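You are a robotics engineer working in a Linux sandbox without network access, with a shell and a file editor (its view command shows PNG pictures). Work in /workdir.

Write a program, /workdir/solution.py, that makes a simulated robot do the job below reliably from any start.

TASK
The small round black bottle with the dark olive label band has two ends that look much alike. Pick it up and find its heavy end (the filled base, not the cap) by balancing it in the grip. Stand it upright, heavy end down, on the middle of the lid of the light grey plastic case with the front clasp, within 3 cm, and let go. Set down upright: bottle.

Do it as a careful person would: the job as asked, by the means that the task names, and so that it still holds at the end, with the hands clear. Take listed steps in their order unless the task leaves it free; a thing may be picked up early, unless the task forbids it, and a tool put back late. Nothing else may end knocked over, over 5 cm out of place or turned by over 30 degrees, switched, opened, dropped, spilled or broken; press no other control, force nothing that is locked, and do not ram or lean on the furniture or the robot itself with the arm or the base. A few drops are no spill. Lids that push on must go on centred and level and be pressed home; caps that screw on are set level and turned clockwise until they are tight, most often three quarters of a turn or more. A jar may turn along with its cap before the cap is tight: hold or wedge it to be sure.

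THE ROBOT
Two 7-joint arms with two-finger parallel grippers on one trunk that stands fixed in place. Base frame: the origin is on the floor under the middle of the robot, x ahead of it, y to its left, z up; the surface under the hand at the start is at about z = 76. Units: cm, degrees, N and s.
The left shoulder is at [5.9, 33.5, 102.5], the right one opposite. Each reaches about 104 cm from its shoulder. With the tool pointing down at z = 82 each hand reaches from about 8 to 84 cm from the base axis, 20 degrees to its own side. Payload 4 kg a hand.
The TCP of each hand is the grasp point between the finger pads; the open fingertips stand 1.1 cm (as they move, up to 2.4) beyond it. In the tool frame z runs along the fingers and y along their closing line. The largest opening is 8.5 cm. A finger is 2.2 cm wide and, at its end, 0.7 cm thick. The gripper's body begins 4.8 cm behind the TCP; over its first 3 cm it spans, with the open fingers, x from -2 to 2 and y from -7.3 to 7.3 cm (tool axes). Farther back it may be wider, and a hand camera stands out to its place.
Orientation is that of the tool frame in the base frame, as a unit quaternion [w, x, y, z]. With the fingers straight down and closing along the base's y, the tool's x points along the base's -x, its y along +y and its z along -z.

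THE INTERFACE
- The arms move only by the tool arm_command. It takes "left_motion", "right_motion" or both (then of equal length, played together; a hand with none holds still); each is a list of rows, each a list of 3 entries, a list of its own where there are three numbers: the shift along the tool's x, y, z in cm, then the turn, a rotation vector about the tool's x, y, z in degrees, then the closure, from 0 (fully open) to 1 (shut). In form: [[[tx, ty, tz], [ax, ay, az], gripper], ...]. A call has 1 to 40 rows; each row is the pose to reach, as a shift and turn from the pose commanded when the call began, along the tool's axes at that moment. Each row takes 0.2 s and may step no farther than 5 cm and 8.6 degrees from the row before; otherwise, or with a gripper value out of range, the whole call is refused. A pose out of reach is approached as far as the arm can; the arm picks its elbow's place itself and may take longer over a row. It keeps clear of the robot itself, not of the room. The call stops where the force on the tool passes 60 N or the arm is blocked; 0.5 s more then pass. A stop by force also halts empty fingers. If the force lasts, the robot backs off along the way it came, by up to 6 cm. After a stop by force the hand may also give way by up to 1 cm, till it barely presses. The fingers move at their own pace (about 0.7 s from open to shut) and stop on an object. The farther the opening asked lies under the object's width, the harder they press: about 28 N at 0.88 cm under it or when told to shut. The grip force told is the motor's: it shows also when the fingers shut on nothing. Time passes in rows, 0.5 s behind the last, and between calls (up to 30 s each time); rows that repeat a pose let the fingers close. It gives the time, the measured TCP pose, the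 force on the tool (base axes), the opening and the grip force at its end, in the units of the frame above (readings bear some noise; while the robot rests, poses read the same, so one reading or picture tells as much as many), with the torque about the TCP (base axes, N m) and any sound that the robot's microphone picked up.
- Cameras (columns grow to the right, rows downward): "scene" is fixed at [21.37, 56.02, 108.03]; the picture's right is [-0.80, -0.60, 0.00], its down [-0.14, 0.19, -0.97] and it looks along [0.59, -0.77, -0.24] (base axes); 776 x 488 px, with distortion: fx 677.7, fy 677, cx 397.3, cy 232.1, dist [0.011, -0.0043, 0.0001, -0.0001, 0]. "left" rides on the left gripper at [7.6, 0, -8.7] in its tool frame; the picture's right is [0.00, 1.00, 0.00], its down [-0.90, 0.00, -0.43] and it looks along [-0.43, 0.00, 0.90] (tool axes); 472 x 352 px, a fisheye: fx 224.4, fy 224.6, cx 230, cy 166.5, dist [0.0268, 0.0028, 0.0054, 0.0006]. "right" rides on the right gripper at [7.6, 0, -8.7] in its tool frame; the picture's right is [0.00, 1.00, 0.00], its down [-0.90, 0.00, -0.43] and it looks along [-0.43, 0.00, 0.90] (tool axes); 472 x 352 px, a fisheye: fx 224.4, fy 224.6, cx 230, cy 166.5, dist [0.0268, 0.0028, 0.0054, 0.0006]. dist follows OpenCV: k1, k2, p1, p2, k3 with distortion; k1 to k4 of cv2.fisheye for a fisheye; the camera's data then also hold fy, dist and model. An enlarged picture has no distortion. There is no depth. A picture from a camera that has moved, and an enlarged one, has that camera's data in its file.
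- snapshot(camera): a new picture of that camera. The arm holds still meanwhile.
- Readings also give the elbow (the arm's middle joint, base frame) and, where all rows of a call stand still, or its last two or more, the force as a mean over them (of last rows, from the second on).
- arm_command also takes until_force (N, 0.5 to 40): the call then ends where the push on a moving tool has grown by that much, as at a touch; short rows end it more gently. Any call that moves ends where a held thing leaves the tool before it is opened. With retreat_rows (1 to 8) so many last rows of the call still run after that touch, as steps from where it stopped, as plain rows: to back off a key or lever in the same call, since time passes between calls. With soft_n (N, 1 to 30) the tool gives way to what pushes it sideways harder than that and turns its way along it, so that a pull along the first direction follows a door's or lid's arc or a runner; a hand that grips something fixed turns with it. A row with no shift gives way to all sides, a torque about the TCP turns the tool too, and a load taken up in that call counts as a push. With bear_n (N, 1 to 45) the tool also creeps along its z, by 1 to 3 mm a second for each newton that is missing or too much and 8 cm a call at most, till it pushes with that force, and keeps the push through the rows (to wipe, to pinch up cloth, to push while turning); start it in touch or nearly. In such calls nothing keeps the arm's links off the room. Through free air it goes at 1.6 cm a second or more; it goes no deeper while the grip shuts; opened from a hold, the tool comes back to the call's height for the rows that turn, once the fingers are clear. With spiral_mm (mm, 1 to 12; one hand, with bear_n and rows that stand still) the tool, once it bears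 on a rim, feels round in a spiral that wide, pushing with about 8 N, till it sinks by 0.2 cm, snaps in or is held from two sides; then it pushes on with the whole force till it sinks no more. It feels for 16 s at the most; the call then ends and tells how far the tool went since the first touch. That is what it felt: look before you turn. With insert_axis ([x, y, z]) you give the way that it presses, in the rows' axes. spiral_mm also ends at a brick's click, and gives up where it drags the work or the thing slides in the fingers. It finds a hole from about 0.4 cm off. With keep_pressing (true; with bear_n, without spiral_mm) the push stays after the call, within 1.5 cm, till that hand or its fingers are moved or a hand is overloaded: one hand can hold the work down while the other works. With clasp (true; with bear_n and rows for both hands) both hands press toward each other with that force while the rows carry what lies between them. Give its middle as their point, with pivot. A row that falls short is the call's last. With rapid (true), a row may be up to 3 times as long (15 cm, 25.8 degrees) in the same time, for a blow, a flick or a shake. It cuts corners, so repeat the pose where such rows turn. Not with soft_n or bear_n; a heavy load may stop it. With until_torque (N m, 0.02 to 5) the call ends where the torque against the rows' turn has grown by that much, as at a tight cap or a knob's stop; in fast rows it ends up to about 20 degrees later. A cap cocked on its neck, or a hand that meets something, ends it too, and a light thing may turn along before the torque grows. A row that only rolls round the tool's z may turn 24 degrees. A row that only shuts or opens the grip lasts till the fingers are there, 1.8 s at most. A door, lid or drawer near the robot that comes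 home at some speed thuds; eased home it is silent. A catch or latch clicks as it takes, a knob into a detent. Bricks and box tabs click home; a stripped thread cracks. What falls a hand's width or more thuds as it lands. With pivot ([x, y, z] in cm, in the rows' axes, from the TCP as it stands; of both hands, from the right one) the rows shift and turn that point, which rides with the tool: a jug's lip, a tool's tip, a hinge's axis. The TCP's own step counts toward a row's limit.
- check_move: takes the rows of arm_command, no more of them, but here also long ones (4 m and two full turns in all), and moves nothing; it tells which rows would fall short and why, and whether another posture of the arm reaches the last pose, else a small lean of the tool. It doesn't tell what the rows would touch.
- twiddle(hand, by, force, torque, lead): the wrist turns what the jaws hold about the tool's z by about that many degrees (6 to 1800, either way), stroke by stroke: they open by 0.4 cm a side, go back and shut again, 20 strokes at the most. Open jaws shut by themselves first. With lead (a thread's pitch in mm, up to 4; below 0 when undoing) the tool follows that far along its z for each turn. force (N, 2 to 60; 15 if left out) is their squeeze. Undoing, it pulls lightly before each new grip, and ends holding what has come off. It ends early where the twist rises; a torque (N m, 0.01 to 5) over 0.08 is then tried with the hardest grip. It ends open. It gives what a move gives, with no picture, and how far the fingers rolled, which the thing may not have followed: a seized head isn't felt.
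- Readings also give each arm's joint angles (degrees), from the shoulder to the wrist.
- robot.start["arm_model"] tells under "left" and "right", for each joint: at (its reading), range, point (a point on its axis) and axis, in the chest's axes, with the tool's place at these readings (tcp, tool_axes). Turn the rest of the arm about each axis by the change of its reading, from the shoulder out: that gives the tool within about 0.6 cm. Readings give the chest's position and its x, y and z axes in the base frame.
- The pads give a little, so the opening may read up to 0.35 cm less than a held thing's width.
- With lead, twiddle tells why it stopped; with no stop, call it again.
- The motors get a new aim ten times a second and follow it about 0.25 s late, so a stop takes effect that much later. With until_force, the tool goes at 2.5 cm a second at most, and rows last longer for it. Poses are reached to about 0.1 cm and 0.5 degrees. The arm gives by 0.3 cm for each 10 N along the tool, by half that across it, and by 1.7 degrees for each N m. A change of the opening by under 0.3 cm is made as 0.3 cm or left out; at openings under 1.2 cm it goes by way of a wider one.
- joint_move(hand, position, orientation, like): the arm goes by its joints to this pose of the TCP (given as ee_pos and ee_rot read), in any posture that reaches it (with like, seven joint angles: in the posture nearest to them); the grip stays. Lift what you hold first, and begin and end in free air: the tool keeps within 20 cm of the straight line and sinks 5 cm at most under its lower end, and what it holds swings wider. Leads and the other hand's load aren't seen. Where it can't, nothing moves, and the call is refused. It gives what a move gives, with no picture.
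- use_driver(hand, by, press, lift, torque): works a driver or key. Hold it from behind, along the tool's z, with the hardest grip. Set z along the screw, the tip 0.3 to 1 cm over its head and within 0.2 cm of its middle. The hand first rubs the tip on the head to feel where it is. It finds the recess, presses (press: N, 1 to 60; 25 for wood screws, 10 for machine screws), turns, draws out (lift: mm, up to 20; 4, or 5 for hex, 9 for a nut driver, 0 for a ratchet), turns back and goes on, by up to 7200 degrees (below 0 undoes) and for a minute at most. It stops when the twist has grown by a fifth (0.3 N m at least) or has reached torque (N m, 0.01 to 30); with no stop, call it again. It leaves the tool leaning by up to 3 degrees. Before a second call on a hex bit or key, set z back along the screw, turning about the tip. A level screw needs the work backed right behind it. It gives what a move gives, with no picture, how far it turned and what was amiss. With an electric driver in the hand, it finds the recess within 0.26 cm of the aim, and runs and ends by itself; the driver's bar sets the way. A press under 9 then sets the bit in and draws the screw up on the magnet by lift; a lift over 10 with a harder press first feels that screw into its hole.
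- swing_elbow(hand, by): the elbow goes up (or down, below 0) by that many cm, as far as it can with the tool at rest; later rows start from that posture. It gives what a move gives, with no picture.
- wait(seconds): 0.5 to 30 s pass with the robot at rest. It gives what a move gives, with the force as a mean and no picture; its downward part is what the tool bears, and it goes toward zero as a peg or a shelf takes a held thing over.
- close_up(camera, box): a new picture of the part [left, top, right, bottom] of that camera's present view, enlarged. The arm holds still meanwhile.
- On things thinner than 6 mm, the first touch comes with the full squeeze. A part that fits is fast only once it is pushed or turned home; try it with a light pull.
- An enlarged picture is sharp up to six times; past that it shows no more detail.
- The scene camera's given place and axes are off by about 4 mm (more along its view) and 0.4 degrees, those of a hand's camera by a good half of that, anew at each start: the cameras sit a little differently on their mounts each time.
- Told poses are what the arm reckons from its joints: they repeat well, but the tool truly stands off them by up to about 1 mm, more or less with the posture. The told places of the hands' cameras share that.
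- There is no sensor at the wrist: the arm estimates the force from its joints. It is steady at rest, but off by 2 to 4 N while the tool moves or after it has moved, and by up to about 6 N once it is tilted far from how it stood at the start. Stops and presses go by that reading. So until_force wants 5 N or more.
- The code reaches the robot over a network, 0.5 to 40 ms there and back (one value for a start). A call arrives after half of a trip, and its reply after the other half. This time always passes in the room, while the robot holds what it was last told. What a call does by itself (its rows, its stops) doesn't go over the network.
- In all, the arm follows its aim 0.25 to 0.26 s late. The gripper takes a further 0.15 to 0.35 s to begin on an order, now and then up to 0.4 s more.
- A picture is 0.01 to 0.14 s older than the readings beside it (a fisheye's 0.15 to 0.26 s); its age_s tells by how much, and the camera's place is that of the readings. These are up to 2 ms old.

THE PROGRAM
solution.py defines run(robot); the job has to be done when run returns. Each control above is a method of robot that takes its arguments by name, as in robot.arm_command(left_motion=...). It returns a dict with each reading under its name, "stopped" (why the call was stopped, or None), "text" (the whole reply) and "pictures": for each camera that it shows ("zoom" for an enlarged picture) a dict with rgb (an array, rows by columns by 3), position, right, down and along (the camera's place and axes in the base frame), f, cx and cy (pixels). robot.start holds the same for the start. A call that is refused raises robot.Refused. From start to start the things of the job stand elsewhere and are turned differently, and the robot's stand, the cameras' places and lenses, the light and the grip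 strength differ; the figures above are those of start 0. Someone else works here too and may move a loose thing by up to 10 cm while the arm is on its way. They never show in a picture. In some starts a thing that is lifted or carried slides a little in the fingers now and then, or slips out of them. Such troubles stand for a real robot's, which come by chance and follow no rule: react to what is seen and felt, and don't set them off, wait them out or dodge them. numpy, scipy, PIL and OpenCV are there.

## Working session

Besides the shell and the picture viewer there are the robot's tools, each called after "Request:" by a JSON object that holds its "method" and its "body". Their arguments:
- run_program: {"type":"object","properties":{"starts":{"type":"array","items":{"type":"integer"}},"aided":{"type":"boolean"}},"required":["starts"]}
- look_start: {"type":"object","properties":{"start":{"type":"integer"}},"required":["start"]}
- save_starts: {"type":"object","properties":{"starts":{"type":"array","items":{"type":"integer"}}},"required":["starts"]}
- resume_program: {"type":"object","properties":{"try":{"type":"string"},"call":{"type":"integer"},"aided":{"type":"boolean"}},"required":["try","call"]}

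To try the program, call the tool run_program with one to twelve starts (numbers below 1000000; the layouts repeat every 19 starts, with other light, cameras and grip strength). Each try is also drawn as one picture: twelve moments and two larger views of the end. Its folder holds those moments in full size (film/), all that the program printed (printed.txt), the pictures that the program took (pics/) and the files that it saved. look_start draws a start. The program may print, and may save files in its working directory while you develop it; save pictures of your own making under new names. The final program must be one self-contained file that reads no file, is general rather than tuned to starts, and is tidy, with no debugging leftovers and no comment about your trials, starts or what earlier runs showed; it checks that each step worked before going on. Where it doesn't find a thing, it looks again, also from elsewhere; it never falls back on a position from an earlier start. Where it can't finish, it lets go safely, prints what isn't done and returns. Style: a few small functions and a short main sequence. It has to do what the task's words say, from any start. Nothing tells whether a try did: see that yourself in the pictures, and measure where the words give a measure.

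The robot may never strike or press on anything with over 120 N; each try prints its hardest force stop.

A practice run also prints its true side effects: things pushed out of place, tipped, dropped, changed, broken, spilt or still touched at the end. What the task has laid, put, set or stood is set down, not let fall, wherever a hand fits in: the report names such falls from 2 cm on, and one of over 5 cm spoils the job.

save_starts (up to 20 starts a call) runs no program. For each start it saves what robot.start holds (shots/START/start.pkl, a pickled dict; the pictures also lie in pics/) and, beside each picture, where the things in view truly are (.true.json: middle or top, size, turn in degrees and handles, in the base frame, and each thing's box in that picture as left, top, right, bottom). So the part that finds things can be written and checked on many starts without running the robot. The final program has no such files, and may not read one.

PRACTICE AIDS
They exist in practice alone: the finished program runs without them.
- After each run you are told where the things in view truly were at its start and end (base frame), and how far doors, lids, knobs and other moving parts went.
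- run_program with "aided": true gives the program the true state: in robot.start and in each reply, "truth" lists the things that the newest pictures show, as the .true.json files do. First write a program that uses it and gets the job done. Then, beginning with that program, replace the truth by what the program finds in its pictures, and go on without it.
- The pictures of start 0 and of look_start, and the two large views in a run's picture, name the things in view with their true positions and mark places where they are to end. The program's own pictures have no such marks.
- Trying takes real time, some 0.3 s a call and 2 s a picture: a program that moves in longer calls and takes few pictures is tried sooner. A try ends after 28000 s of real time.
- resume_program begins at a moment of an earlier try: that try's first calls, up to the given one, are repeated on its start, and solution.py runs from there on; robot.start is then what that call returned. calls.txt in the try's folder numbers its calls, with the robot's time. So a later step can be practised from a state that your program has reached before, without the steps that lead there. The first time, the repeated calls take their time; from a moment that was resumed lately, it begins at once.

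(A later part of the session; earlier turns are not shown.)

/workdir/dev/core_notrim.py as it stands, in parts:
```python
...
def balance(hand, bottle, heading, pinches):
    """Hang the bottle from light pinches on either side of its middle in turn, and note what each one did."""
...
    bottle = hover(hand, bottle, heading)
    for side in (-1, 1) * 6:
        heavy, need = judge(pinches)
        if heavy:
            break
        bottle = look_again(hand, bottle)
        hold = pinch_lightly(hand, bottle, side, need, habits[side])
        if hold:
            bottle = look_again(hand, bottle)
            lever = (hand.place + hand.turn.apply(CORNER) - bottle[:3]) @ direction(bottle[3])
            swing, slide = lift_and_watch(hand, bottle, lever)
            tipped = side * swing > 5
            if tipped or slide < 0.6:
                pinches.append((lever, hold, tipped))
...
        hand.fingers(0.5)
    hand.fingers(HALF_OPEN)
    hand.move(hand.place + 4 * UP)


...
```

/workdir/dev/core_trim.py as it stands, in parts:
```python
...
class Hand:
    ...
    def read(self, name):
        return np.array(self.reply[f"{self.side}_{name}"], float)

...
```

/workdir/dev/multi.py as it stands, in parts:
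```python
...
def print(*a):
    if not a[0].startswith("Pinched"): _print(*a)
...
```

```bash
cd /workdir && cmp solution.py dev/final_v2.py && echo same; wc -l solution.py; cat solution.py
```

```text
same
585 solution.py
"""Find the heavy end of the small black bottle by balancing it in the grip, then stand it on the grey case.

Lengths are in cm, angles in degrees, forces in N. An attitude of the hand is (heading, lean, roll): lean 0
points the fingers down, roll 180 puts the camera on top. A pose of the bottle is (x, y, z, azimuth, elevation)
of its middle and axis; the rings on its side tell the axis from its reverse. A pose of the case is (x, y, z, yaw).
"""
import cv2
import numpy as np
from numpy.linalg import norm
from scipy.spatial.transform import Rotation
from scipy.special import expit

UP = np.array([0.0, 0.0, 1.0])
TABLE, LID = 76.0, 80.0
CASE_HALF = np.array([6.2, 4.7])
RADIUS, HALF_LENGTH = 1.67, 2.2
RINGS = np.array([-2.18, -0.6, 1.05, 2.15])     # the bottle's ends and the label's edges, along its axis

SHOULDER = np.array([5.9, -33.5])
SEAT = np.array([0.0, 0.0, 1.45])               # the bottle's middle in a firm grip (tool frame)
CORNER = np.array([-1.1, 0.0, 2.3])             # the pads' lowest corner in a light pinch (tool frame)
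FOOTPRINT = np.array([[1.3, 4], [1.3, -4], [-2, 4], [-2, -4],           # the fingers, ahead of and beside the bottle
                      [-5, 7], [-5, -7], [-8, 0], [-12, 2], [-12, -2]])  # the gripper's body and camera
OPEN, HALF_OPEN, AJAR, SHUT = 0.0, 0.25, 0.55, 1.0
LEAN = 45
PINCH_LIFT = 1.2
BEARING = 0.9                                   # the part of a squeeze that only bears the bottle's weight
ROLL_HEIGHT, CARRY_HEIGHT = TABLE + 3.7, LID + HALF_LENGTH + 0.9        # of the bottle's middle
CLEAR_HEIGHT = LID + 11
WORK_AREA = (70, 8), 22                         # its middle, and how far it spans to each side
LOOKOUTS = [(49, -4, 95), (40, -12, 97), (52, 12, 95), (52, -26, 95)]
LOOKING = (0, LEAN, 180)
LEFT_REST, WATCHING = (48, 38, 100), (-55, LEAN, -180)
POSTURES = {"right": [5, 48, -70, 117, 97, 80, -120],                   # joint angles well clear of their limits
            "left": [-32, 18, 8, 112, -53, 67, 125]}
ROUNDS = 30


class Trouble(Exception):
    """A step did not work out."""


def unit(vectors):
    return vectors / norm(vectors, axis=-1, keepdims=True)


def direction(azimuth, elevation=0.0):
    a, e = np.broadcast_arrays(np.radians(azimuth), np.radians(elevation))
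    return np.stack([np.cos(e) * np.cos(a), np.cos(e) * np.sin(a), np.sin(e)], -1)


def wrap(angle, period=360):
    return (angle + period / 2) % period - period / 2


def grid(*ranges):
    return np.stack(np.meshgrid(*ranges), -1).reshape(-1, len(ranges))


def turn_of(attitude):
    heading, lean, roll = attitude
    return Rotation.from_euler("ZYZ", [heading, 180 - lean, roll], degrees=True)


def attitude_of(turn, near):
    heading, tilt, roll = turn.as_euler("ZYZ", degrees=True)
    return near + wrap([heading, 180 - tilt, roll] - near)


# ---------------------------------------------------------------- the arm

class Hand:
    """One arm with its gripper and camera; place and turn are the pose last commanded."""

    def __init__(self, robot, side):
        self.robot, self.side, self.reply = robot, side, robot.start
        self.place, self.turn = self.measured()
        self.attitude, self.closure, self.camera_error = np.zeros(3), OPEN, np.zeros(3)

    def read(self, name):
        return np.array(self.reply[f"{self.side}_{name}"], float)

    def measured(self):
        return self.read("ee_pos"), Rotation.from_quat(np.roll(self.read("ee_rot"), -1))

    def holds(self):
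        return self.closure > AJAR and self.read("width") > 2.5

    def command(self, rows, **limits):
        try:
            self.reply = self.robot.arm_command(**{f"{self.side}_motion": rows}, **limits)
        except self.robot.Refused as refusal:
            return f"refused: {refusal}"
        if self.reply["stopped"]:
            self.place, self.turn = self.measured()
        return self.reply["stopped"]

    def fingers(self, closure):
        self.closure = closure
        self.command([[[0, 0, 0], [0, 0, 0], closure]])

    def squeeze(self):
        readings = [self.read("grip_force")]
        for _ in range(2):
            self.reply = self.robot.wait(seconds=0.5)
            readings.append(self.read("grip_force"))
        return np.mean(readings)

    def glide(self, place, attitude=None, step=3.0, **limits):
        """Go straight to a pose. Return why the arm stopped short, or None."""
        start, goal = np.r_[self.place, self.attitude], np.r_[place, self.attitude if attitude is None else attitude]
        change = abs(goal - start)
        count = int(max(norm(change[:3]) / step, change[3:].sum() / (7 if change[:5].any() else 21))) + 1
        path = np.linspace(start, goal, count + 1)[[*range(1, count + 1), -1]]
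        for part in np.array_split(path, len(path) // 24 + 1):
            back = self.turn.inv()
            rows = [[back.apply(pose[:3] - self.place).tolist(),
                     (back * turn_of(pose[3:])).as_rotvec(degrees=True).tolist(), self.closure] for pose in part]
            if "every row is in reach" not in self.robot.check_move(**{f"{self.side}_motion": rows})["text"]:
                return "the pose is out of reach"
            stopped = self.command(rows, **limits)
            if stopped:
                self.attitude = attitude_of(self.turn, near=part[:, 3:].mean(0))
                return stopped
            self.place, self.attitude, self.turn = part[-1, :3], part[-1, 3:], turn_of(part[-1, 3:])
        return None

    def move(self, place, attitude=None, step=3.0, **limits):
        stopped = self.glide(place, attitude, step, **limits)
        if stopped:
            raise Trouble(f"a move ended early ({stopped})")

    def travel(self, place, attitude):
        """Rise into free air and go to a pose there by the joints, which also restores the arm's posture."""
        self.glide(np.r_[self.place[:2], max(self.place[2], 97)])
        pose = {"position": list(place), "orientation": np.roll(turn_of(attitude).as_quat(), 1).tolist()}
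        try:
            self.reply = self.robot.joint_move(hand=self.side, like=POSTURES[self.side], **pose)
        except self.robot.Refused:
            self.glide(place, attitude)
        else:
            (self.place, self.turn), self.attitude = self.measured(), np.array(attitude)

    def look(self):
        picture = self.robot.snapshot(camera=self.side)["pictures"][self.side]
        return View(picture, self.turn.apply(self.camera_error))

    def look_at(self, place, radius=5.0):
        """An enlarged picture of what lies round a place."""
        view = self.look()
        size = np.array(view.log.shape[1::-1])
        half = np.clip(radius * view.data["f"] / norm(place - view.eye), 40, size.min() / 2)
        middle = np.clip(view.pixels(place), half, size - half)
        box = np.r_[middle - half, middle + half].astype(int).tolist()
        picture = self.robot.close_up(camera=self.side, box=box)["pictures"]["zoom"]
        return View(picture, self.turn.apply(self.camera_error))


# ---------------------------------------------------------------- seeing

class View:
    """A picture, read at places in the room."""

    def __init__(self, picture, camera_error):
        self.data = picture
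        self.eye = np.array(picture["position"]) + camera_error
        self.axes = np.array([picture[name] for name in ("right", "down", "along")])
        self.log = np.log(picture["rgb"].astype(np.float32) + 8)

    def pixels(self, points):
        rays, data = (points - self.eye) @ self.axes.T, self.data
        if data.get("model") == "fisheye":
            off_axis = norm(rays[..., :2], axis=-1, keepdims=True) + 1e-9
            angle = np.arctan2(off_axis, rays[..., 2:])
            scale = angle * np.polyval([*data["dist"][::-1], 1], angle ** 2) / off_axis
        else:
            scale = 1 / np.maximum(rays[..., 2:], 0.1)
        return rays[..., :2] * scale * [data["f"], data.get("fy", data["f"])] + [data["cx"], data["cy"]]

    def colours(self, points, blur):
        """Log colours at points (fewer than 32767 groups of them), blurred over so many cm."""
        sigma = blur * self.data["f"] / norm(points.reshape(-1, 3).mean(0) - self.eye)
        image = cv2.GaussianBlur(self.log, (0, 0), max(sigma, 0.6))
        pixels = self.pixels(points).astype(np.float32).reshape(len(points), -1, 2)
        colours = cv2.remap(image, pixels, None, cv2.INTER_LINEAR, borderMode=cv2.BORDER_REPLICATE)
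        return colours.reshape(points.shape)

    def contrast(self, outline, poses, width):
        """For each pose, how clearly all edges of a thing's outline show: the geometric mean of their steps."""
        points, inward, tints = outline(poses, self.eye)
        sight = unit(points - self.eye)
        across = width * unit(inward - sight * (inward * sight).sum(-1, keepdims=True))
        steps = self.colours(points + across, 0.6 * width) - self.colours(points - across, 0.6 * width)
        thirds = np.stack([part.mean(2) for part in np.split(steps, 3, axis=2)])
        strength = np.where(np.any(tints, -1), (thirds * tints).sum(-1), norm(thirds, axis=-1))
        return np.exp(np.log(np.tanh(np.maximum(strength, 0)) + 0.02).mean((0, 2)))

    def fit(self, outline, poses, freedom, widths):
        """The pose that shows best, and its contrast: a search that narrows round the best guesses."""
        random = np.random.default_rng(0)
        for spread, width in grid([1.0, 0.6, 0.3], widths):
            scores = self.contrast(outline, poses, width)
            best = poses[np.argsort(-scores)[:15]]
            guesses = np.repeat(best, 25, 0)
            poses = np.vstack([best, guesses + random.normal(size=guesses.shape) * freedom * width * spread])
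        return best[0], scores.max()


# An outline gives, for each pose, points along a thing's edges, the ways inward from them, and for each edge
# the tint (red, green, blue) that grows that way; ANY stands for a step of any colour.
ANY = [0, 0, 0]


def bottle_outline(poses, eye):
    """Points on the bottle's ends, its label's edges and its flanks, and the ways into the bottle or label there."""
    middle, axis = poses[:, None, None, :3], direction(poses[:, 3], poses[:, 4])[:, None, None]
    side = np.cross(axis, eye - middle)
    sine = np.minimum(RADIUS / norm(side, axis=-1, keepdims=True), 1)
    side = unit(side)
    front = np.cross(side, axis)
    rings, around = RINGS[:, None, None], np.radians(np.linspace(-58, 58, 12))[:, None]
    face_shows = (abs(rings) > 2) & (((eye - middle) * axis).sum(-1, keepdims=True) / rings > 1)
    arcs = rings * axis + RADIUS * (np.where(face_shows, -1, 1) * np.cos(around) * front + np.sin(around) * side)
    outward = sine * front + np.array([-1, 1])[:, None, None] * np.sqrt(1 - sine ** 2) * side
    flanks = np.linspace(-2, 2, 12)[:, None] * axis + RADIUS * outward
    inward = [np.broadcast_to(-np.sign(rings) * axis, arcs.shape), np.broadcast_to(-outward, flanks.shape)]
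    tints = [ANY, [0, 5, -3], [-6, 6, 0], ANY, ANY, ANY]
    return middle + np.concatenate([arcs, flanks], 1), np.concatenate(inward, 1), tints


def case_outline(poses, eye):
    """Points on the four edges of the case's lid, which is lighter than all round it."""
    outward = direction(poses[:, 3, None, None] + 90.0 * np.arange(4)[:, None])
    walls = poses[:, None, None, :3] + np.tile(CASE_HALF, 2)[:, None, None] * outward
    facing = ((eye - walls) * outward).sum(-1, keepdims=True) > 0
    along = np.tile(CASE_HALF[::-1], 2)[:, None, None] * np.linspace(-0.8, 0.8, 12)[:, None]
    points = walls + along * np.cross(UP, outward) - np.where(facing, 0.5, 0.3) * UP
    return points, -outward, [0, 0, 1]


def calibrate(hand):
    """Measure how far the camera is off its told place, by the light strips on the open fingers."""
    place, turn = hand.measured()
    inner, outer = hand.read("width") / 2 + np.array([0.21, 0.73])
    corners = np.array([[[1.1, sign * inner, -2.59], [1.1, sign * outer, -2.59], [1.1, sign * outer, 0.89],
                         [1.1, sign * inner, 0.89]] for sign in (-1, 1)]) @ turn.as_matrix().T
    runs = (np.roll(corners, -1, 1) - corners).reshape(8, 1, 3)
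    points = place + corners.reshape(8, 1, 3) + np.linspace(0.12, 0.88, 9)[:, None] * runs
    across = unit(np.cross(runs, turn.apply([1, 0, 0])))

    def outline(shifts, eye):
        return points + (shifts - place)[:, None, None], across, ANY

    steps = np.linspace(-0.6, 0.6, 9)
    seen, _ = hand.look_at(place, 6.5).fit(outline, place + grid(steps, steps, steps), 1, (0.15, 0.08, 0.04))
    hand.camera_error = hand.camera_error + turn.inv().apply(place - seen)


def case_near(view, place, span, least):
    """The case's pose, if its lid shows with at least this contrast within a span round this place."""
    steps = np.arange(-span, span + 1.0)
    guesses = grid(place[0] + steps, place[1] + steps, [LID], np.arange(0, 180, 15))
    case, contrast = view.fit(case_outline, guesses, [1, 1, 0, 10], (0.8, 0.4, 0.2))
    return case if contrast > least else None


def ground_under(places, case):
    offsets = (places[..., :2] - case[:2]) @ direction(case[3] + np.array([0, 90]))[:, :2].T
    return np.where((abs(offsets) < CASE_HALF).all(-1), LID, TABLE)


def cluttered(view, places):
    """Whether something other than the bare, reddish wood shows at these places, if they lie beyond the fingers."""
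    around = grid(np.arange(55.0, 80), np.arange(-25.0, 15), [TABLE])
    here, usual = (view.colours(points, 0.4) @ [1, -1, 0] for points in (places, around))
    return (here < 0.5 * np.median(usual)) & (places[:, 0] > view.eye[0] + 7)


def dark_spots(view, case):
    """Places beyond the fingers where something dark, of the bottle's size, has a lighter surround."""
    places = grid(np.arange(view.eye[0] + 6, 85, 0.5), np.arange(-42, 36, 0.5), [RADIUS])
    places[:, 2] += ground_under(places, case)
    sight = unit(places - view.eye)[:, None]
    side, circle = unit(np.cross(sight, UP)), direction(np.arange(0, 360, 30))
    surround = places[:, None] + 3.4 * (circle[:, :1] * side + circle[:, 1:2] * np.cross(sight, side))
    darkness = np.percentile(view.colours(surround, 0.4)[..., 0], 25, axis=1) - view.colours(places, 0.8)[:, 0]
    for _ in range(5):
        spot = places[darkness.argmax()]
        darkness[norm(places - spot, axis=1) < 3] = -np.inf
        yield spot


def bottle_near(hand, place, postures):
    """The pose in which the bottle shows best near a place, given (z, azimuths, elevation)s, and its contrast."""
    view, steps = hand.look_at(place), np.linspace(-2.4, 2.4, 17)
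    fits = [view.fit(bottle_outline, grid(place[0] + steps, place[1] + steps, *posture),
                     [1, 1, 0, 25, 0], (0.25, 0.12, 0.06)) for posture in postures]
    return max(fits, key=lambda fit: fit[1])


def survey(hand):
    """The poses of bottle and case, and a view of them. The fainter the sighting, the more lookouts are tried."""
    case, sightings = None, []
    for lookout, least in zip(LOOKOUTS, (0.33, 0.3, 0.27, 0.24)):
        hand.travel(lookout, LOOKING)
        view = hand.look()
        case = case_near(view, *WORK_AREA, 0.45) if case is None else case
        if case is None:
            continue
        for spot in dark_spots(view, case):
            ground = ground_under(spot, case)
            sightings.append(bottle_near(hand, spot, [(ground + RADIUS, np.arange(0, 360, 15), 0),
                                                      (ground + HALF_LENGTH, 0, 90), (ground + HALF_LENGTH, 0, -90)]))
        bottle, contrast = max(sightings, key=lambda fit: fit[1])
        if contrast > least:
            return bottle, case, view
    raise Trouble(f"the {'case' if case is None else 'bottle'} is not to be seen")


def look_again(hand, bottle):
    """The bottle's pose from close by; it has to be about where it was."""
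    seen, contrast = bottle_near(hand, bottle[:3], [(bottle[2], bottle[3] + np.arange(-20, 21, 10), bottle[4])])
    if contrast < 0.3 or norm(seen[:3] - bottle[:3]) > 1.5:
        raise Trouble("the bottle is no longer where it was")
    return seen


def look_in_hand(hand, heavy):
    """Where the middle of the bottle, held upright, now sits in the fingers (tool frame)."""
    middle, heading = hand.place + hand.turn.apply(SEAT), hand.attitude[0]
    out, down, tilt = grid(np.arange(-1.5, 2.6, 0.25), np.arange(-1, 3.1, 0.25), np.arange(-24, 25, 8)).T
    guesses = np.c_[middle + np.outer(out, direction(heading)) - np.outer(down, UP),
                    np.full(len(tilt), heading), tilt - 90 * heavy]
    bottle, contrast = hand.look_at(middle).fit(bottle_outline, guesses, [1, 1, 1, 0, 25], (0.2, 0.1))
    if contrast < 0.3:
        raise Trouble("the bottle is not upright in the fingers")
    return hand.turn.inv().apply(bottle[:3] - hand.place)


# ---------------------------------------------------------------- handling

def stands(bottle):
    return abs(bottle[4]) > 45


def ahead(place):
    """The heading straight away from the right shoulder, at which the arm has most play."""
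    x, y = place[:2] - SHOULDER
    return np.degrees(np.arctan2(y, x))


def far_end(bottle, heading):
    """Which end of the bottle points along a heading: 1 or -1, or 0 if it stands or lies across."""
    return round(direction(*bottle[3:]) @ direction(heading))


def free_spot(spot, bottle, case):
    """The place for turning the bottle over: just short of where it first lay, and well away from the case."""
    away = (bottle[:2] - 4 * direction(ahead(bottle))[:2] if spot is None else spot) - case[:2]
    return case[:2] + max(norm(away), 17) * unit(away)


def same_pose(bottle, other):
    return norm(bottle[:3] - other[:3]) < 1.5 and direction(*bottle[3:]) @ direction(*other[3:]) > 0.9


def choose_heading(bottle, view, heavy, spent):
    """The heading to grip from: a handy one that leaves room for the hand and is not yet spent on this pose."""
    def cost(heading):
        swerve = abs(heading - ahead(bottle))
        under_hand = np.r_[bottle[:2], TABLE] + FOOTPRINT @ direction(heading + np.array([0, 90]))
        in_the_way = cluttered(view, under_hand) & (bottle[2] < LID)
        repeats = sum(same_pose(bottle, pose) and abs(used - heading) < 15 for pose, used in spent)
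        direct = far_end(bottle, heading) in ([heavy] if heavy else [1, -1])
        return (swerve + 3 * max(swerve - 90, 0) + 70 * in_the_way[:4].sum() + 25 * in_the_way[4:].sum()
                + 50 * repeats - 25 * direct)

    turns = np.arange(-60, 61, 20) if stands(bottle) else wrap(bottle[3] + np.arange(0, 360, 90) - ahead(bottle))
    return min(ahead(bottle) + turns, key=cost)


def facing(bottle, heading):
    """The attitude to grip with, squared up to a lying bottle."""
    return (heading, LEAN, 0) if stands(bottle) else (heading + wrap(bottle[3] - heading, 90), LEAN, 180)


def seat_at(place, attitude, seat=SEAT):
    return place[:3] - turn_of(attitude).apply(seat)


def hover(hand, bottle, heading):
    """Come down over the bottle in stages, looking on the way. Return its pose."""
    hand.fingers(HALF_OPEN)
    for height, limits in ((CLEAR_HEIGHT - bottle[2], {}), (4.5, {"until_force": 12})):
        attitude = facing(bottle, heading)
        hand.move(seat_at(bottle, attitude) + height * UP, attitude, **limits)
        bottle = look_again(hand, bottle)
    return bottle


def carry(hand, place, attitude=None, seat=SEAT, step=3.0):
    attitude = hand.attitude if attitude is None else attitude
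    hand.move(seat_at(place, attitude, seat), attitude, step)
    if not hand.holds():
        raise Trouble("the bottle is not in the fingers")


def pick_up(hand, bottle, heading, height):
    bottle = hover(hand, bottle, heading)
    attitude = facing(bottle, heading)
    hand.move(seat_at(bottle, attitude), attitude, step=0.5, until_force=12)
    hand.fingers(SHUT)
    carry(hand, np.r_[bottle[:2], height], step=1.0)


def turn_over(hand, bottle, heading, spot, attitude):
    """Take the bottle to the free spot and turn the hand there.

    Half a roll of the leaning hand brings a lying bottle's far end to the bottom, and the other way round.
    """
    unrolled = (*attitude[:2], facing(bottle, heading)[2])
    if norm(bottle[:2] - spot) < 6:
        pick_up(hand, bottle, heading, ROLL_HEIGHT)
    else:
        height = CARRY_HEIGHT - (0 if stands(bottle) else HALF_LENGTH - RADIUS)
        pick_up(hand, bottle, heading, height)
        carry(hand, np.r_[spot[0], bottle[1], height])
        carry(hand, np.r_[spot, height], unrolled)
    carry(hand, np.r_[spot, ROLL_HEIGHT], unrolled)
    hand.move(hand.place, attitude)


def set_down(hand):
    """Lower what is held until it rests, then open and rise clear."""
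    for _ in range(4):
        height = hand.place[2]
        if hand.holds():
            hand.glide(np.r_[hand.place[:2], TABLE + 2], step=0.12, until_force=6)
        if height - hand.place[2] < 0.2:
            break
    hand.fingers(HALF_OPEN)
    hand.glide(np.r_[hand.place[:2], max(hand.place[2], CLEAR_HEIGHT)], step=1.5)


def lay_out(hand, bottle, heading, heavy, spot):
    """Lay the bottle on the free spot, turned as far as the arm can toward having its heavy end away from it."""
    turn = 0 if stands(bottle) else np.clip(wrap(heading - bottle[3] - 180 * (heavy < 0)), -65, 65)
    turn_over(hand, bottle, heading, spot, (ahead(spot) + turn, LEAN, 180))
    set_down(hand)


def stand_on_lid(hand, watcher, bottle, heading, heavy, spot, case):
    """Bring the bottle upright over the lid's edge, then over its middle, looking at both before each leg."""
    watcher.glide(np.r_[case[:2], LEFT_REST[2]] - 25 * direction(WATCHING[0]), WATCHING)
    attitude = ahead(case), LEAN, 0
    if stands(bottle):
        pick_up(hand, bottle, heading, CARRY_HEIGHT)
    else:
        turn_over(hand, bottle, heading, spot, attitude)
    for _ in range(4):
        case = case_near(watcher.look(), case, 11, 0.3)
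        if case is None:
            break
        seat = look_in_hand(hand, heavy)
        here = np.r_[(hand.place + hand.turn.apply(seat))[:2], CARRY_HEIGHT]
        if abs(seat_at(here, hand.attitude, seat)[2] - hand.place[2]) > 0.3:
            carry(hand, here, seat=seat)
        way = np.r_[case[:2], CARRY_HEIGHT] - here
        if norm(way) < 6:
            carry(hand, here + way, attitude, seat)
            return set_down(hand)
        carry(hand, here + way - 4 * unit(way), attitude, seat)
    raise Trouble("the case is no longer where it was")


# ---------------------------------------------------------------- balancing

def judge(pinches):
    """The heavy end (1 along the bottle's axis, -1 against it, 0 not yet sure) and the squeeze needed per cm.

    A pinched bottle tips where its centre of mass is too far from the pinch for the squeeze. Both the centre's
    place and the pads' friction are unknown, so all pairs of them are weighed against what each pinch did.
    """
    offsets = np.linspace(0.2, 0.6, 9)
    centre, need = grid(np.r_[-offsets, offsets], np.geomspace(0.9, 2.5, 20)).T
    belief = np.ones(len(centre))
    for lever, squeeze, tipped in pinches:
        tips = expit((abs(lever - centre) - (squeeze - BEARING) / need) / 0.18)
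        belief *= 0.03 + 0.94 * (tips if tipped else 1 - tips)
    lead = np.average(np.sign(centre), weights=belief)
    return int(np.sign(lead)) * (abs(lead) > 0.9998), np.average(need, weights=belief)


def pinch_lightly(hand, bottle, side, need, habit):
    """Pinch with the pads' corners, so far to one side of the middle that an even bottle would be about to tip.

    Return the squeeze, or None if no light one was had. The habit keeps the closure and lever for the next time.
    """
    attitude = facing(bottle, hand.attitude[0])
    for _ in range(8):
        pivot = bottle[:3] + side * habit["lever"] * direction(bottle[3]) - 0.4 * UP
        place = pivot - turn_of(attitude).apply(CORNER)
        if norm(place - hand.place) > 0.02:
            hand.move(place, attitude, step=0.5, until_force=12)
        hand.fingers(habit["closure"])
        squeeze = hand.squeeze()
        if 1.2 < squeeze < 4.8:
            lever, habit["lever"] = habit["lever"], np.clip((squeeze - BEARING) / need, 0.6, 1.8)
            if abs(lever - habit["lever"]) < 0.22:
                return squeeze
        else:
            habit["closure"] += 0.005 if squeeze <= 1.2 else -0.005
        hand.fingers(AJAR)
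    return None


def lift_and_watch(hand, bottle, lever):
    """Lift the pinched bottle a little and put it back. Return how far its axis swung up and the pinch slid."""
    rest = hand.place
    hand.move(rest + PINCH_LIFT * UP, step=0.15)
    swing, slide, yaw = grid(np.arange(-30, 31, 1.5), np.arange(0, PINCH_LIFT + 0.05, 0.1), np.linspace(-5, 5, 5)).T
    pivots = bottle[:3] + lever * direction(bottle[3]) + np.outer(PINCH_LIFT - slide, UP)
    poses = np.c_[pivots - lever * direction(bottle[3] + yaw, swing), bottle[3] + yaw, swing]
    best = hand.look_at(bottle[:3] + PINCH_LIFT * UP).contrast(bottle_outline, poses, 0.08).argmax()
    hand.move(rest, step=0.25)
    return swing[best], slide[best]


def balance(hand, bottle, heading, pinches):
    """Hang the bottle from light pinches on either side of its middle in turn, and note what each one did."""
    habits = {side: {"closure": 0.62, "lever": 1.2} for side in (-1, 1)}
    bottle = hover(hand, bottle, heading)
    for side in (-1, 1) * 6:
        heavy, need = judge(pinches)
        if heavy:
            break
        bottle = look_again(hand, bottle)
        squeeze = pinch_lightly(hand, bottle, side, need, habits[side])
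        if squeeze:
            bottle = look_again(hand, bottle)
            lever = (hand.place + hand.turn.apply(CORNER) - bottle[:3]) @ direction(bottle[3])
            swing, slide = lift_and_watch(hand, bottle, lever)
            tipped = side * swing > 5
            if tipped or slide < 0.6:
                pinches.append((lever, squeeze, tipped))
                print(f"Pinched {lever:+.1f} cm from the middle with {squeeze:.1f} N: swung by {swing:+.0f} degrees.")
        hand.fingers(0.5)
    hand.fingers(HALF_OPEN)
    hand.move(hand.place + 4 * UP)


# ---------------------------------------------------------------- the job

def run(robot):
    hand, watcher = Hand(robot, "right"), Hand(robot, "left")
    watcher.travel(LEFT_REST, WATCHING)
    hand.travel(LOOKOUTS[0], LOOKING)
    calibrate(hand)
    pinches, spent, spot = [], [], None         # spent: the (pose, heading)s already gripped from in vain or to turn
    for _ in range(ROUNDS):
        bottle = heading = None
        try:
            watcher.glide(LEFT_REST, WATCHING)
            bottle, case, view = survey(hand)
            spot = free_spot(spot, bottle, case)
            heavy, _ = judge(pinches)
            upright = heavy * bottle[4] < -45
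            if upright and norm(bottle[:2] - case[:2]) < 2:
                print("Done: the bottle stands on its heavy end in the middle of the lid.")
                return
            heading = choose_heading(bottle, view, heavy, spent)
            if far_end(bottle, heading) and not heavy:
                balance(hand, bottle, heading, pinches)
            elif upright or far_end(bottle, heading) * heavy > 0:
                stand_on_lid(hand, watcher, bottle, heading, heavy, spot, case)
            else:
                lay_out(hand, bottle, heading, heavy, spot)
                spent.append((bottle, heading))
        except (Trouble, robot.Refused) as trouble:
            print(f"Starting over: {trouble}.")
            if heading is not None:
                spent.append((bottle, heading))
            set_down(hand)
    undone = "the bottle" if judge(pinches)[0] else "the heavy end is not found, and the bottle"
    print(f"Not done: {undone} is not seen to stand upright in the middle of the lid.")
```

```bash
cd /workdir && diff dev/final_v2.py dev/core.py; echo ------; diff dev/final_v2.py dev/core_trim.py; ls; ls dev
```

```text
27a28
> CLOSURE_TRIM = [0.2, 1.5, 2.5, 6], [0.003, 0, 0, -0.006]        # squeezes, and the change of closure they call for
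497c498
<     Return the squeeze, or None if no light one was had. The habit keeps the closure and lever for the next time.
---
>     Return the squeeze, or None if no light one was had. The habit keeps the closure and the squeeze to expect.
499a501,503
>     lever = side * np.clip((habit["squeeze"] - BEARING) / need, 0.6, 1.8)
>     pivot = bottle[:3] + lever * direction(bottle[3]) - 0.4 * UP
>     hand.move(pivot - turn_of(attitude).apply(CORNER), attitude, step=0.5, until_force=12)
501,504d504
<         pivot = bottle[:3] + side * habit["lever"] * direction(bottle[3]) - 0.4 * UP
<         place = pivot - turn_of(attitude).apply(CORNER)
<         if norm(place - hand.place) > 0.02:
<             hand.move(place, attitude, step=0.5, until_force=12)
506a507
>         habit["closure"] += np.interp(squeeze, *CLOSURE_TRIM)
508,512c509,510
<             lever, habit["lever"] = habit["lever"], np.clip((squeeze - BEARING) / need, 0.6, 1.8)
<             if abs(lever - habit["lever"]) < 0.22:
<                 return squeeze
<         else:
<             habit["closure"] += 0.005 if squeeze <= 1.2 else -0.005
---
>             habit["squeeze"] = (habit["squeeze"] + squeeze) / 2
>             return squeeze
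531c529
<     habits = {side: {"closure": 0.62, "lever": 1.2} for side in (-1, 1)}
---
>     habits = {side: {"closure": 0.623, "squeeze": 2.2} for side in (-1, 1)}
------
27a28,29
> CLOSURE_TRIM = [0.2, 1.5, 2.8, 6], [0.003, 0, 0, -0.006]        # squeezes, and the change of closure they call for
> PINCH_DEPTH = [0.68, 1], [0.14, 0.4]            # shares of the full hold, and how far under the axis they pinch
479c481
<     """The heavy end (1 along the bottle's axis, -1 against it, 0 not yet sure) and the squeeze needed per cm.
---
>     """The heavy end (1 along the bottle's axis, -1 against it, 0 not yet sure) and the hold needed per cm.
481c483
<     A pinched bottle tips where its centre of mass is too far from the pinch for the squeeze. Both the centre's
---
>     A pinched bottle tips where its centre of mass is too far from the pinch for the hold. Both the centre's
487,488c489,490
<     for lever, squeeze, tipped in pinches:
<         tips = expit((abs(lever - centre) - (squeeze - BEARING) / need) / 0.18)
---
>     for lever, hold, tipped in pinches:
>         tips = expit((abs(lever - centre) - hold / need) / 0.18)
497c499,500
<     Return the squeeze, or None if no light one was had. The habit keeps the closure and lever for the next time.
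---
>     Where the bottle is too short for that reach, a shallower pinch lessens the hold instead. Return the hold,
>     or None if no light one was had. The habit keeps the closure and the reach for the next time.
501c504,505
<         pivot = bottle[:3] + side * habit["lever"] * direction(bottle[3]) - 0.4 * UP
---
>         reach, share = habit["reach"], min(1.7 / habit["reach"], 1)
>         pivot = bottle[:3] + side * share * reach * direction(bottle[3]) - np.interp(share, *PINCH_DEPTH) * UP
506a511
>         habit["closure"] += np.interp(squeeze, *CLOSURE_TRIM)
508,512c513,515
<             lever, habit["lever"] = habit["lever"], np.clip((squeeze - BEARING) / need, 0.6, 1.8)
<             if abs(lever - habit["lever"]) < 0.22:
<                 return squeeze
<         else:
<             habit["closure"] += 0.005 if squeeze <= 1.2 else -0.005
---
>             habit["reach"] = np.clip((squeeze - BEARING) / need, 0.6, 2.5)
>             if share * abs(reach - habit["reach"]) < 0.22:
>                 return share * (squeeze - BEARING)
531c534
<     habits = {side: {"closure": 0.62, "lever": 1.2} for side in (-1, 1)}
---
>     habits = {side: {"closure": 0.62, "reach": 1.2} for side in (-1, 1)}
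538,539c541,542
<         squeeze = pinch_lightly(hand, bottle, side, need, habits[side])
<         if squeeze:
---
>         hold = pinch_lightly(hand, bottle, side, need, habits[side])
>         if hold:
545,546c548,549
<                 pinches.append((lever, squeeze, tipped))
<                 print(f"Pinched {lever:+.1f} cm from the middle with {squeeze:.1f} N: swung by {swing:+.0f} degrees.")
---
>                 pinches.append((lever, hold, tipped))
>                 print(f"Pinched {lever:+.1f} cm from the middle with a hold of {hold:.1f} N: swung by {swing:+.0f} degrees.")
dev
pics
runs
shots
solution.py
start0
bal.py
both.py
br.sh
clut.png
core.py
core_notrim.py
core_trim.py
core_v1.py
core_v2.py
data.py
depth.py
ds.py
e1.py
e2.py
e3.py
e4.py
e5.py
e6.py
e7.py
e8.py
final_v1.py
final_v2.py
fit.png
fit.py
harness.py
held.py
lg.sh
lib.py
m75.png
mont.py
multi.py
mv.py
quiet.py
rec.sh
rev.py
t1.py
t10.py
t11.py
t12.py
t13.py
t14.py
t15.py
t16.py
t17.py
t18.py
t19.py
t2.py
t3.py
t4.py
t5.py
t6.py
t7.py
t8.py
t9.py
tr2.py
tr3.py
tr4.py
tr5.py
tr6.py
tr7.py
tr8.py
traj.py
traj2.py
trials.py
vis.py
when.py
x1.py
x10.py
x11.py
x12.py
x2.py
x3.py
x4.py
x5.py
x6.py
x6b.py
x7.py
x8.py
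x9.py
```

```bash
cd /workdir && cp dev/core_trim.py dev/final_v3.py && python - <<'E'
import re
p='dev/final_v3.py'
s=open(p).read()
old='print(f"Pinched {lever:+.1f} cm from the middle with a hold of {hold:.1f} N: swung by {swing:+.0f} degrees.")'
new='print(f"Pinched {lever:+.1f} cm from the middle, hold {hold:.1f} N: swung by {swing:+.0f} degrees.")'
assert old in s
open(p,'w').write(s.replace(old,new))
E
awk 'length>120{print FILENAME": "FNR": "length}' dev/final_v3.py; sed -n 20,42p dev/final_v3.py; sed -n 476,592p dev/final_v3.py; python -m pyflakes dev/final_v3.py 2>&1 | head; cp dev/final_v3.py solution.py; python -c "import solution"; rm -rf __pycache__
```

```text
SEAT = np.array([0.0, 0.0, 1.45])               # the bottle's middle in a firm grip (tool frame)
CORNER = np.array([-1.1, 0.0, 2.3])             # the pads' lowest corner in a light pinch (tool frame)
FOOTPRINT = np.array([[1.3, 4], [1.3, -4], [-2, 4], [-2, -4],           # the fingers, ahead of and beside the bottle
                      [-5, 7], [-5, -7], [-8, 0], [-12, 2], [-12, -2]])  # the gripper's body and camera
OPEN, HALF_OPEN, AJAR, SHUT = 0.0, 0.25, 0.55, 1.0
LEAN = 45
PINCH_LIFT = 1.2
BEARING = 0.9                                   # the part of a squeeze that only bears the bottle's weight
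CLOSURE_TRIM = [0.2, 1.5, 2.8, 6], [0.003, 0, 0, -0.006]        # squeezes, and the change of closure they call for
PINCH_DEPTH = [0.68, 1], [0.14, 0.4]            # shares of the full hold, and how far under the axis they pinch
ROLL_HEIGHT, CARRY_HEIGHT = TABLE + 3.7, LID + HALF_LENGTH + 0.9        # of the bottle's middle
CLEAR_HEIGHT = LID + 11
WORK_AREA = (70, 8), 22                         # its middle, and how far it spans to each side
LOOKOUTS = [(49, -4, 95), (40, -12, 97), (52, 12, 95), (52, -26, 95)]
LOOKING = (0, LEAN, 180)
LEFT_REST, WATCHING = (48, 38, 100), (-55, LEAN, -180)
POSTURES = {"right": [5, 48, -70, 117, 97, 80, -120],                   # joint angles well clear of their limits
            "left": [-32, 18, 8, 112, -53, 67, 125]}
ROUNDS = 30


class Trouble(Exception):
    """A step did not work out."""


# ---------------------------------------------------------------- balancing

def judge(pinches):
    """The heavy end (1 along the bottle's axis, -1 against it, 0 not yet sure) and the hold needed per cm.

    A pinched bottle tips where its centre of mass is too far from the pinch for the hold. Both the centre's
    place and the pads' friction are unknown, so all pairs of them are weighed against what each pinch did.
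    """
    offsets = np.linspace(0.2, 0.6, 9)
    centre, need = grid(np.r_[-offsets, offsets], np.geomspace(0.9, 2.5, 20)).T
    belief = np.ones(len(centre))
    for lever, hold, tipped in pinches:
        tips = expit((abs(lever - centre) - hold / need) / 0.18)
        belief *= 0.03 + 0.94 * (tips if tipped else 1 - tips)
    lead = np.average(np.sign(centre), weights=belief)
    return int(np.sign(lead)) * (abs(lead) > 0.9998), np.average(need, weights=belief)


def pinch_lightly(hand, bottle, side, need, habit):
    """Pinch with the pads' corners, so far to one side of the middle that an even bottle would be about to tip.

    Where the bottle is too short for that reach, a shallower pinch lessens the hold instead. Return the hold,
    or None if no light one was had. The habit keeps the closure and the reach for the next time.
    """
    attitude = facing(bottle, hand.attitude[0])
    for _ in range(8):
        reach, share = habit["reach"], min(1.7 / habit["reach"], 1)
        pivot = bottle[:3] + side * share * reach * direction(bottle[3]) - np.interp(share, *PINCH_DEPTH) * UP
        place = pivot - turn_of(attitude).apply(CORNER)
        if norm(place - hand.place) > 0.02:
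            hand.move(place, attitude, step=0.5, until_force=12)
        hand.fingers(habit["closure"])
        squeeze = hand.squeeze()
        habit["closure"] += np.interp(squeeze, *CLOSURE_TRIM)
        if 1.2 < squeeze < 4.8:
            habit["reach"] = np.clip((squeeze - BEARING) / need, 0.6, 2.5)
            if share * abs(reach - habit["reach"]) < 0.22:
                return share * (squeeze - BEARING)
        hand.fingers(AJAR)
    return None


def lift_and_watch(hand, bottle, lever):
    """Lift the pinched bottle a little and put it back. Return how far its axis swung up and the pinch slid."""
    rest = hand.place
    hand.move(rest + PINCH_LIFT * UP, step=0.15)
    swing, slide, yaw = grid(np.arange(-30, 31, 1.5), np.arange(0, PINCH_LIFT + 0.05, 0.1), np.linspace(-5, 5, 5)).T
    pivots = bottle[:3] + lever * direction(bottle[3]) + np.outer(PINCH_LIFT - slide, UP)
    poses = np.c_[pivots - lever * direction(bottle[3] + yaw, swing), bottle[3] + yaw, swing]
    best = hand.look_at(bottle[:3] + PINCH_LIFT * UP).contrast(bottle_outline, poses, 0.08).argmax()
    hand.move(rest, step=0.25)
    return swing[best], slide[best]


def balance(hand, bottle, heading, pinches):
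    """Hang the bottle from light pinches on either side of its middle in turn, and note what each one did."""
    habits = {side: {"closure": 0.62, "reach": 1.2} for side in (-1, 1)}
    bottle = hover(hand, bottle, heading)
    for side in (-1, 1) * 6:
        heavy, need = judge(pinches)
        if heavy:
            break
        bottle = look_again(hand, bottle)
        hold = pinch_lightly(hand, bottle, side, need, habits[side])
        if hold:
            bottle = look_again(hand, bottle)
            lever = (hand.place + hand.turn.apply(CORNER) - bottle[:3]) @ direction(bottle[3])
            swing, slide = lift_and_watch(hand, bottle, lever)
            tipped = side * swing > 5
            if tipped or slide < 0.6:
                pinches.append((lever, hold, tipped))
                print(f"Pinched {lever:+.1f} cm from the middle, hold {hold:.1f} N: swung by {swing:+.0f} degrees.")
        hand.fingers(0.5)
    hand.fingers(HALF_OPEN)
    hand.move(hand.place + 4 * UP)


# ---------------------------------------------------------------- the job

def run(robot):
    hand, watcher = Hand(robot, "right"), Hand(robot, "left")
    watcher.travel(LEFT_REST, WATCHING)
    hand.travel(LOOKOUTS[0], LOOKING)
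    calibrate(hand)
    pinches, spent, spot = [], [], None         # spent: the (pose, heading)s already gripped from in vain or to turn
    for _ in range(ROUNDS):
        bottle = heading = None
        try:
            watcher.glide(LEFT_REST, WATCHING)
            bottle, case, view = survey(hand)
            spot = free_spot(spot, bottle, case)
            heavy, _ = judge(pinches)
            upright = heavy * bottle[4] < -45
            if upright and norm(bottle[:2] - case[:2]) < 2:
                print("Done: the bottle stands on its heavy end in the middle of the lid.")
                return
            heading = choose_heading(bottle, view, heavy, spent)
            if far_end(bottle, heading) and not heavy:
                balance(hand, bottle, heading, pinches)
            elif upright or far_end(bottle, heading) * heavy > 0:
                stand_on_lid(hand, watcher, bottle, heading, heavy, spot, case)
            else:
                lay_out(hand, bottle, heading, heavy, spot)
                spent.append((bottle, heading))
        except (Trouble, robot.Refused) as trouble:
            print(f"Starting over: {trouble}.")
            if heading is not None:
                spent.append((bottle, heading))
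            set_down(hand)
    undone = "the bottle" if judge(pinches)[0] else "the heavy end is not found, and the bottle"
    print(f"Not done: {undone} is not seen to stand upright in the middle of the lid.")
python3.13: No module named pyflakes
```

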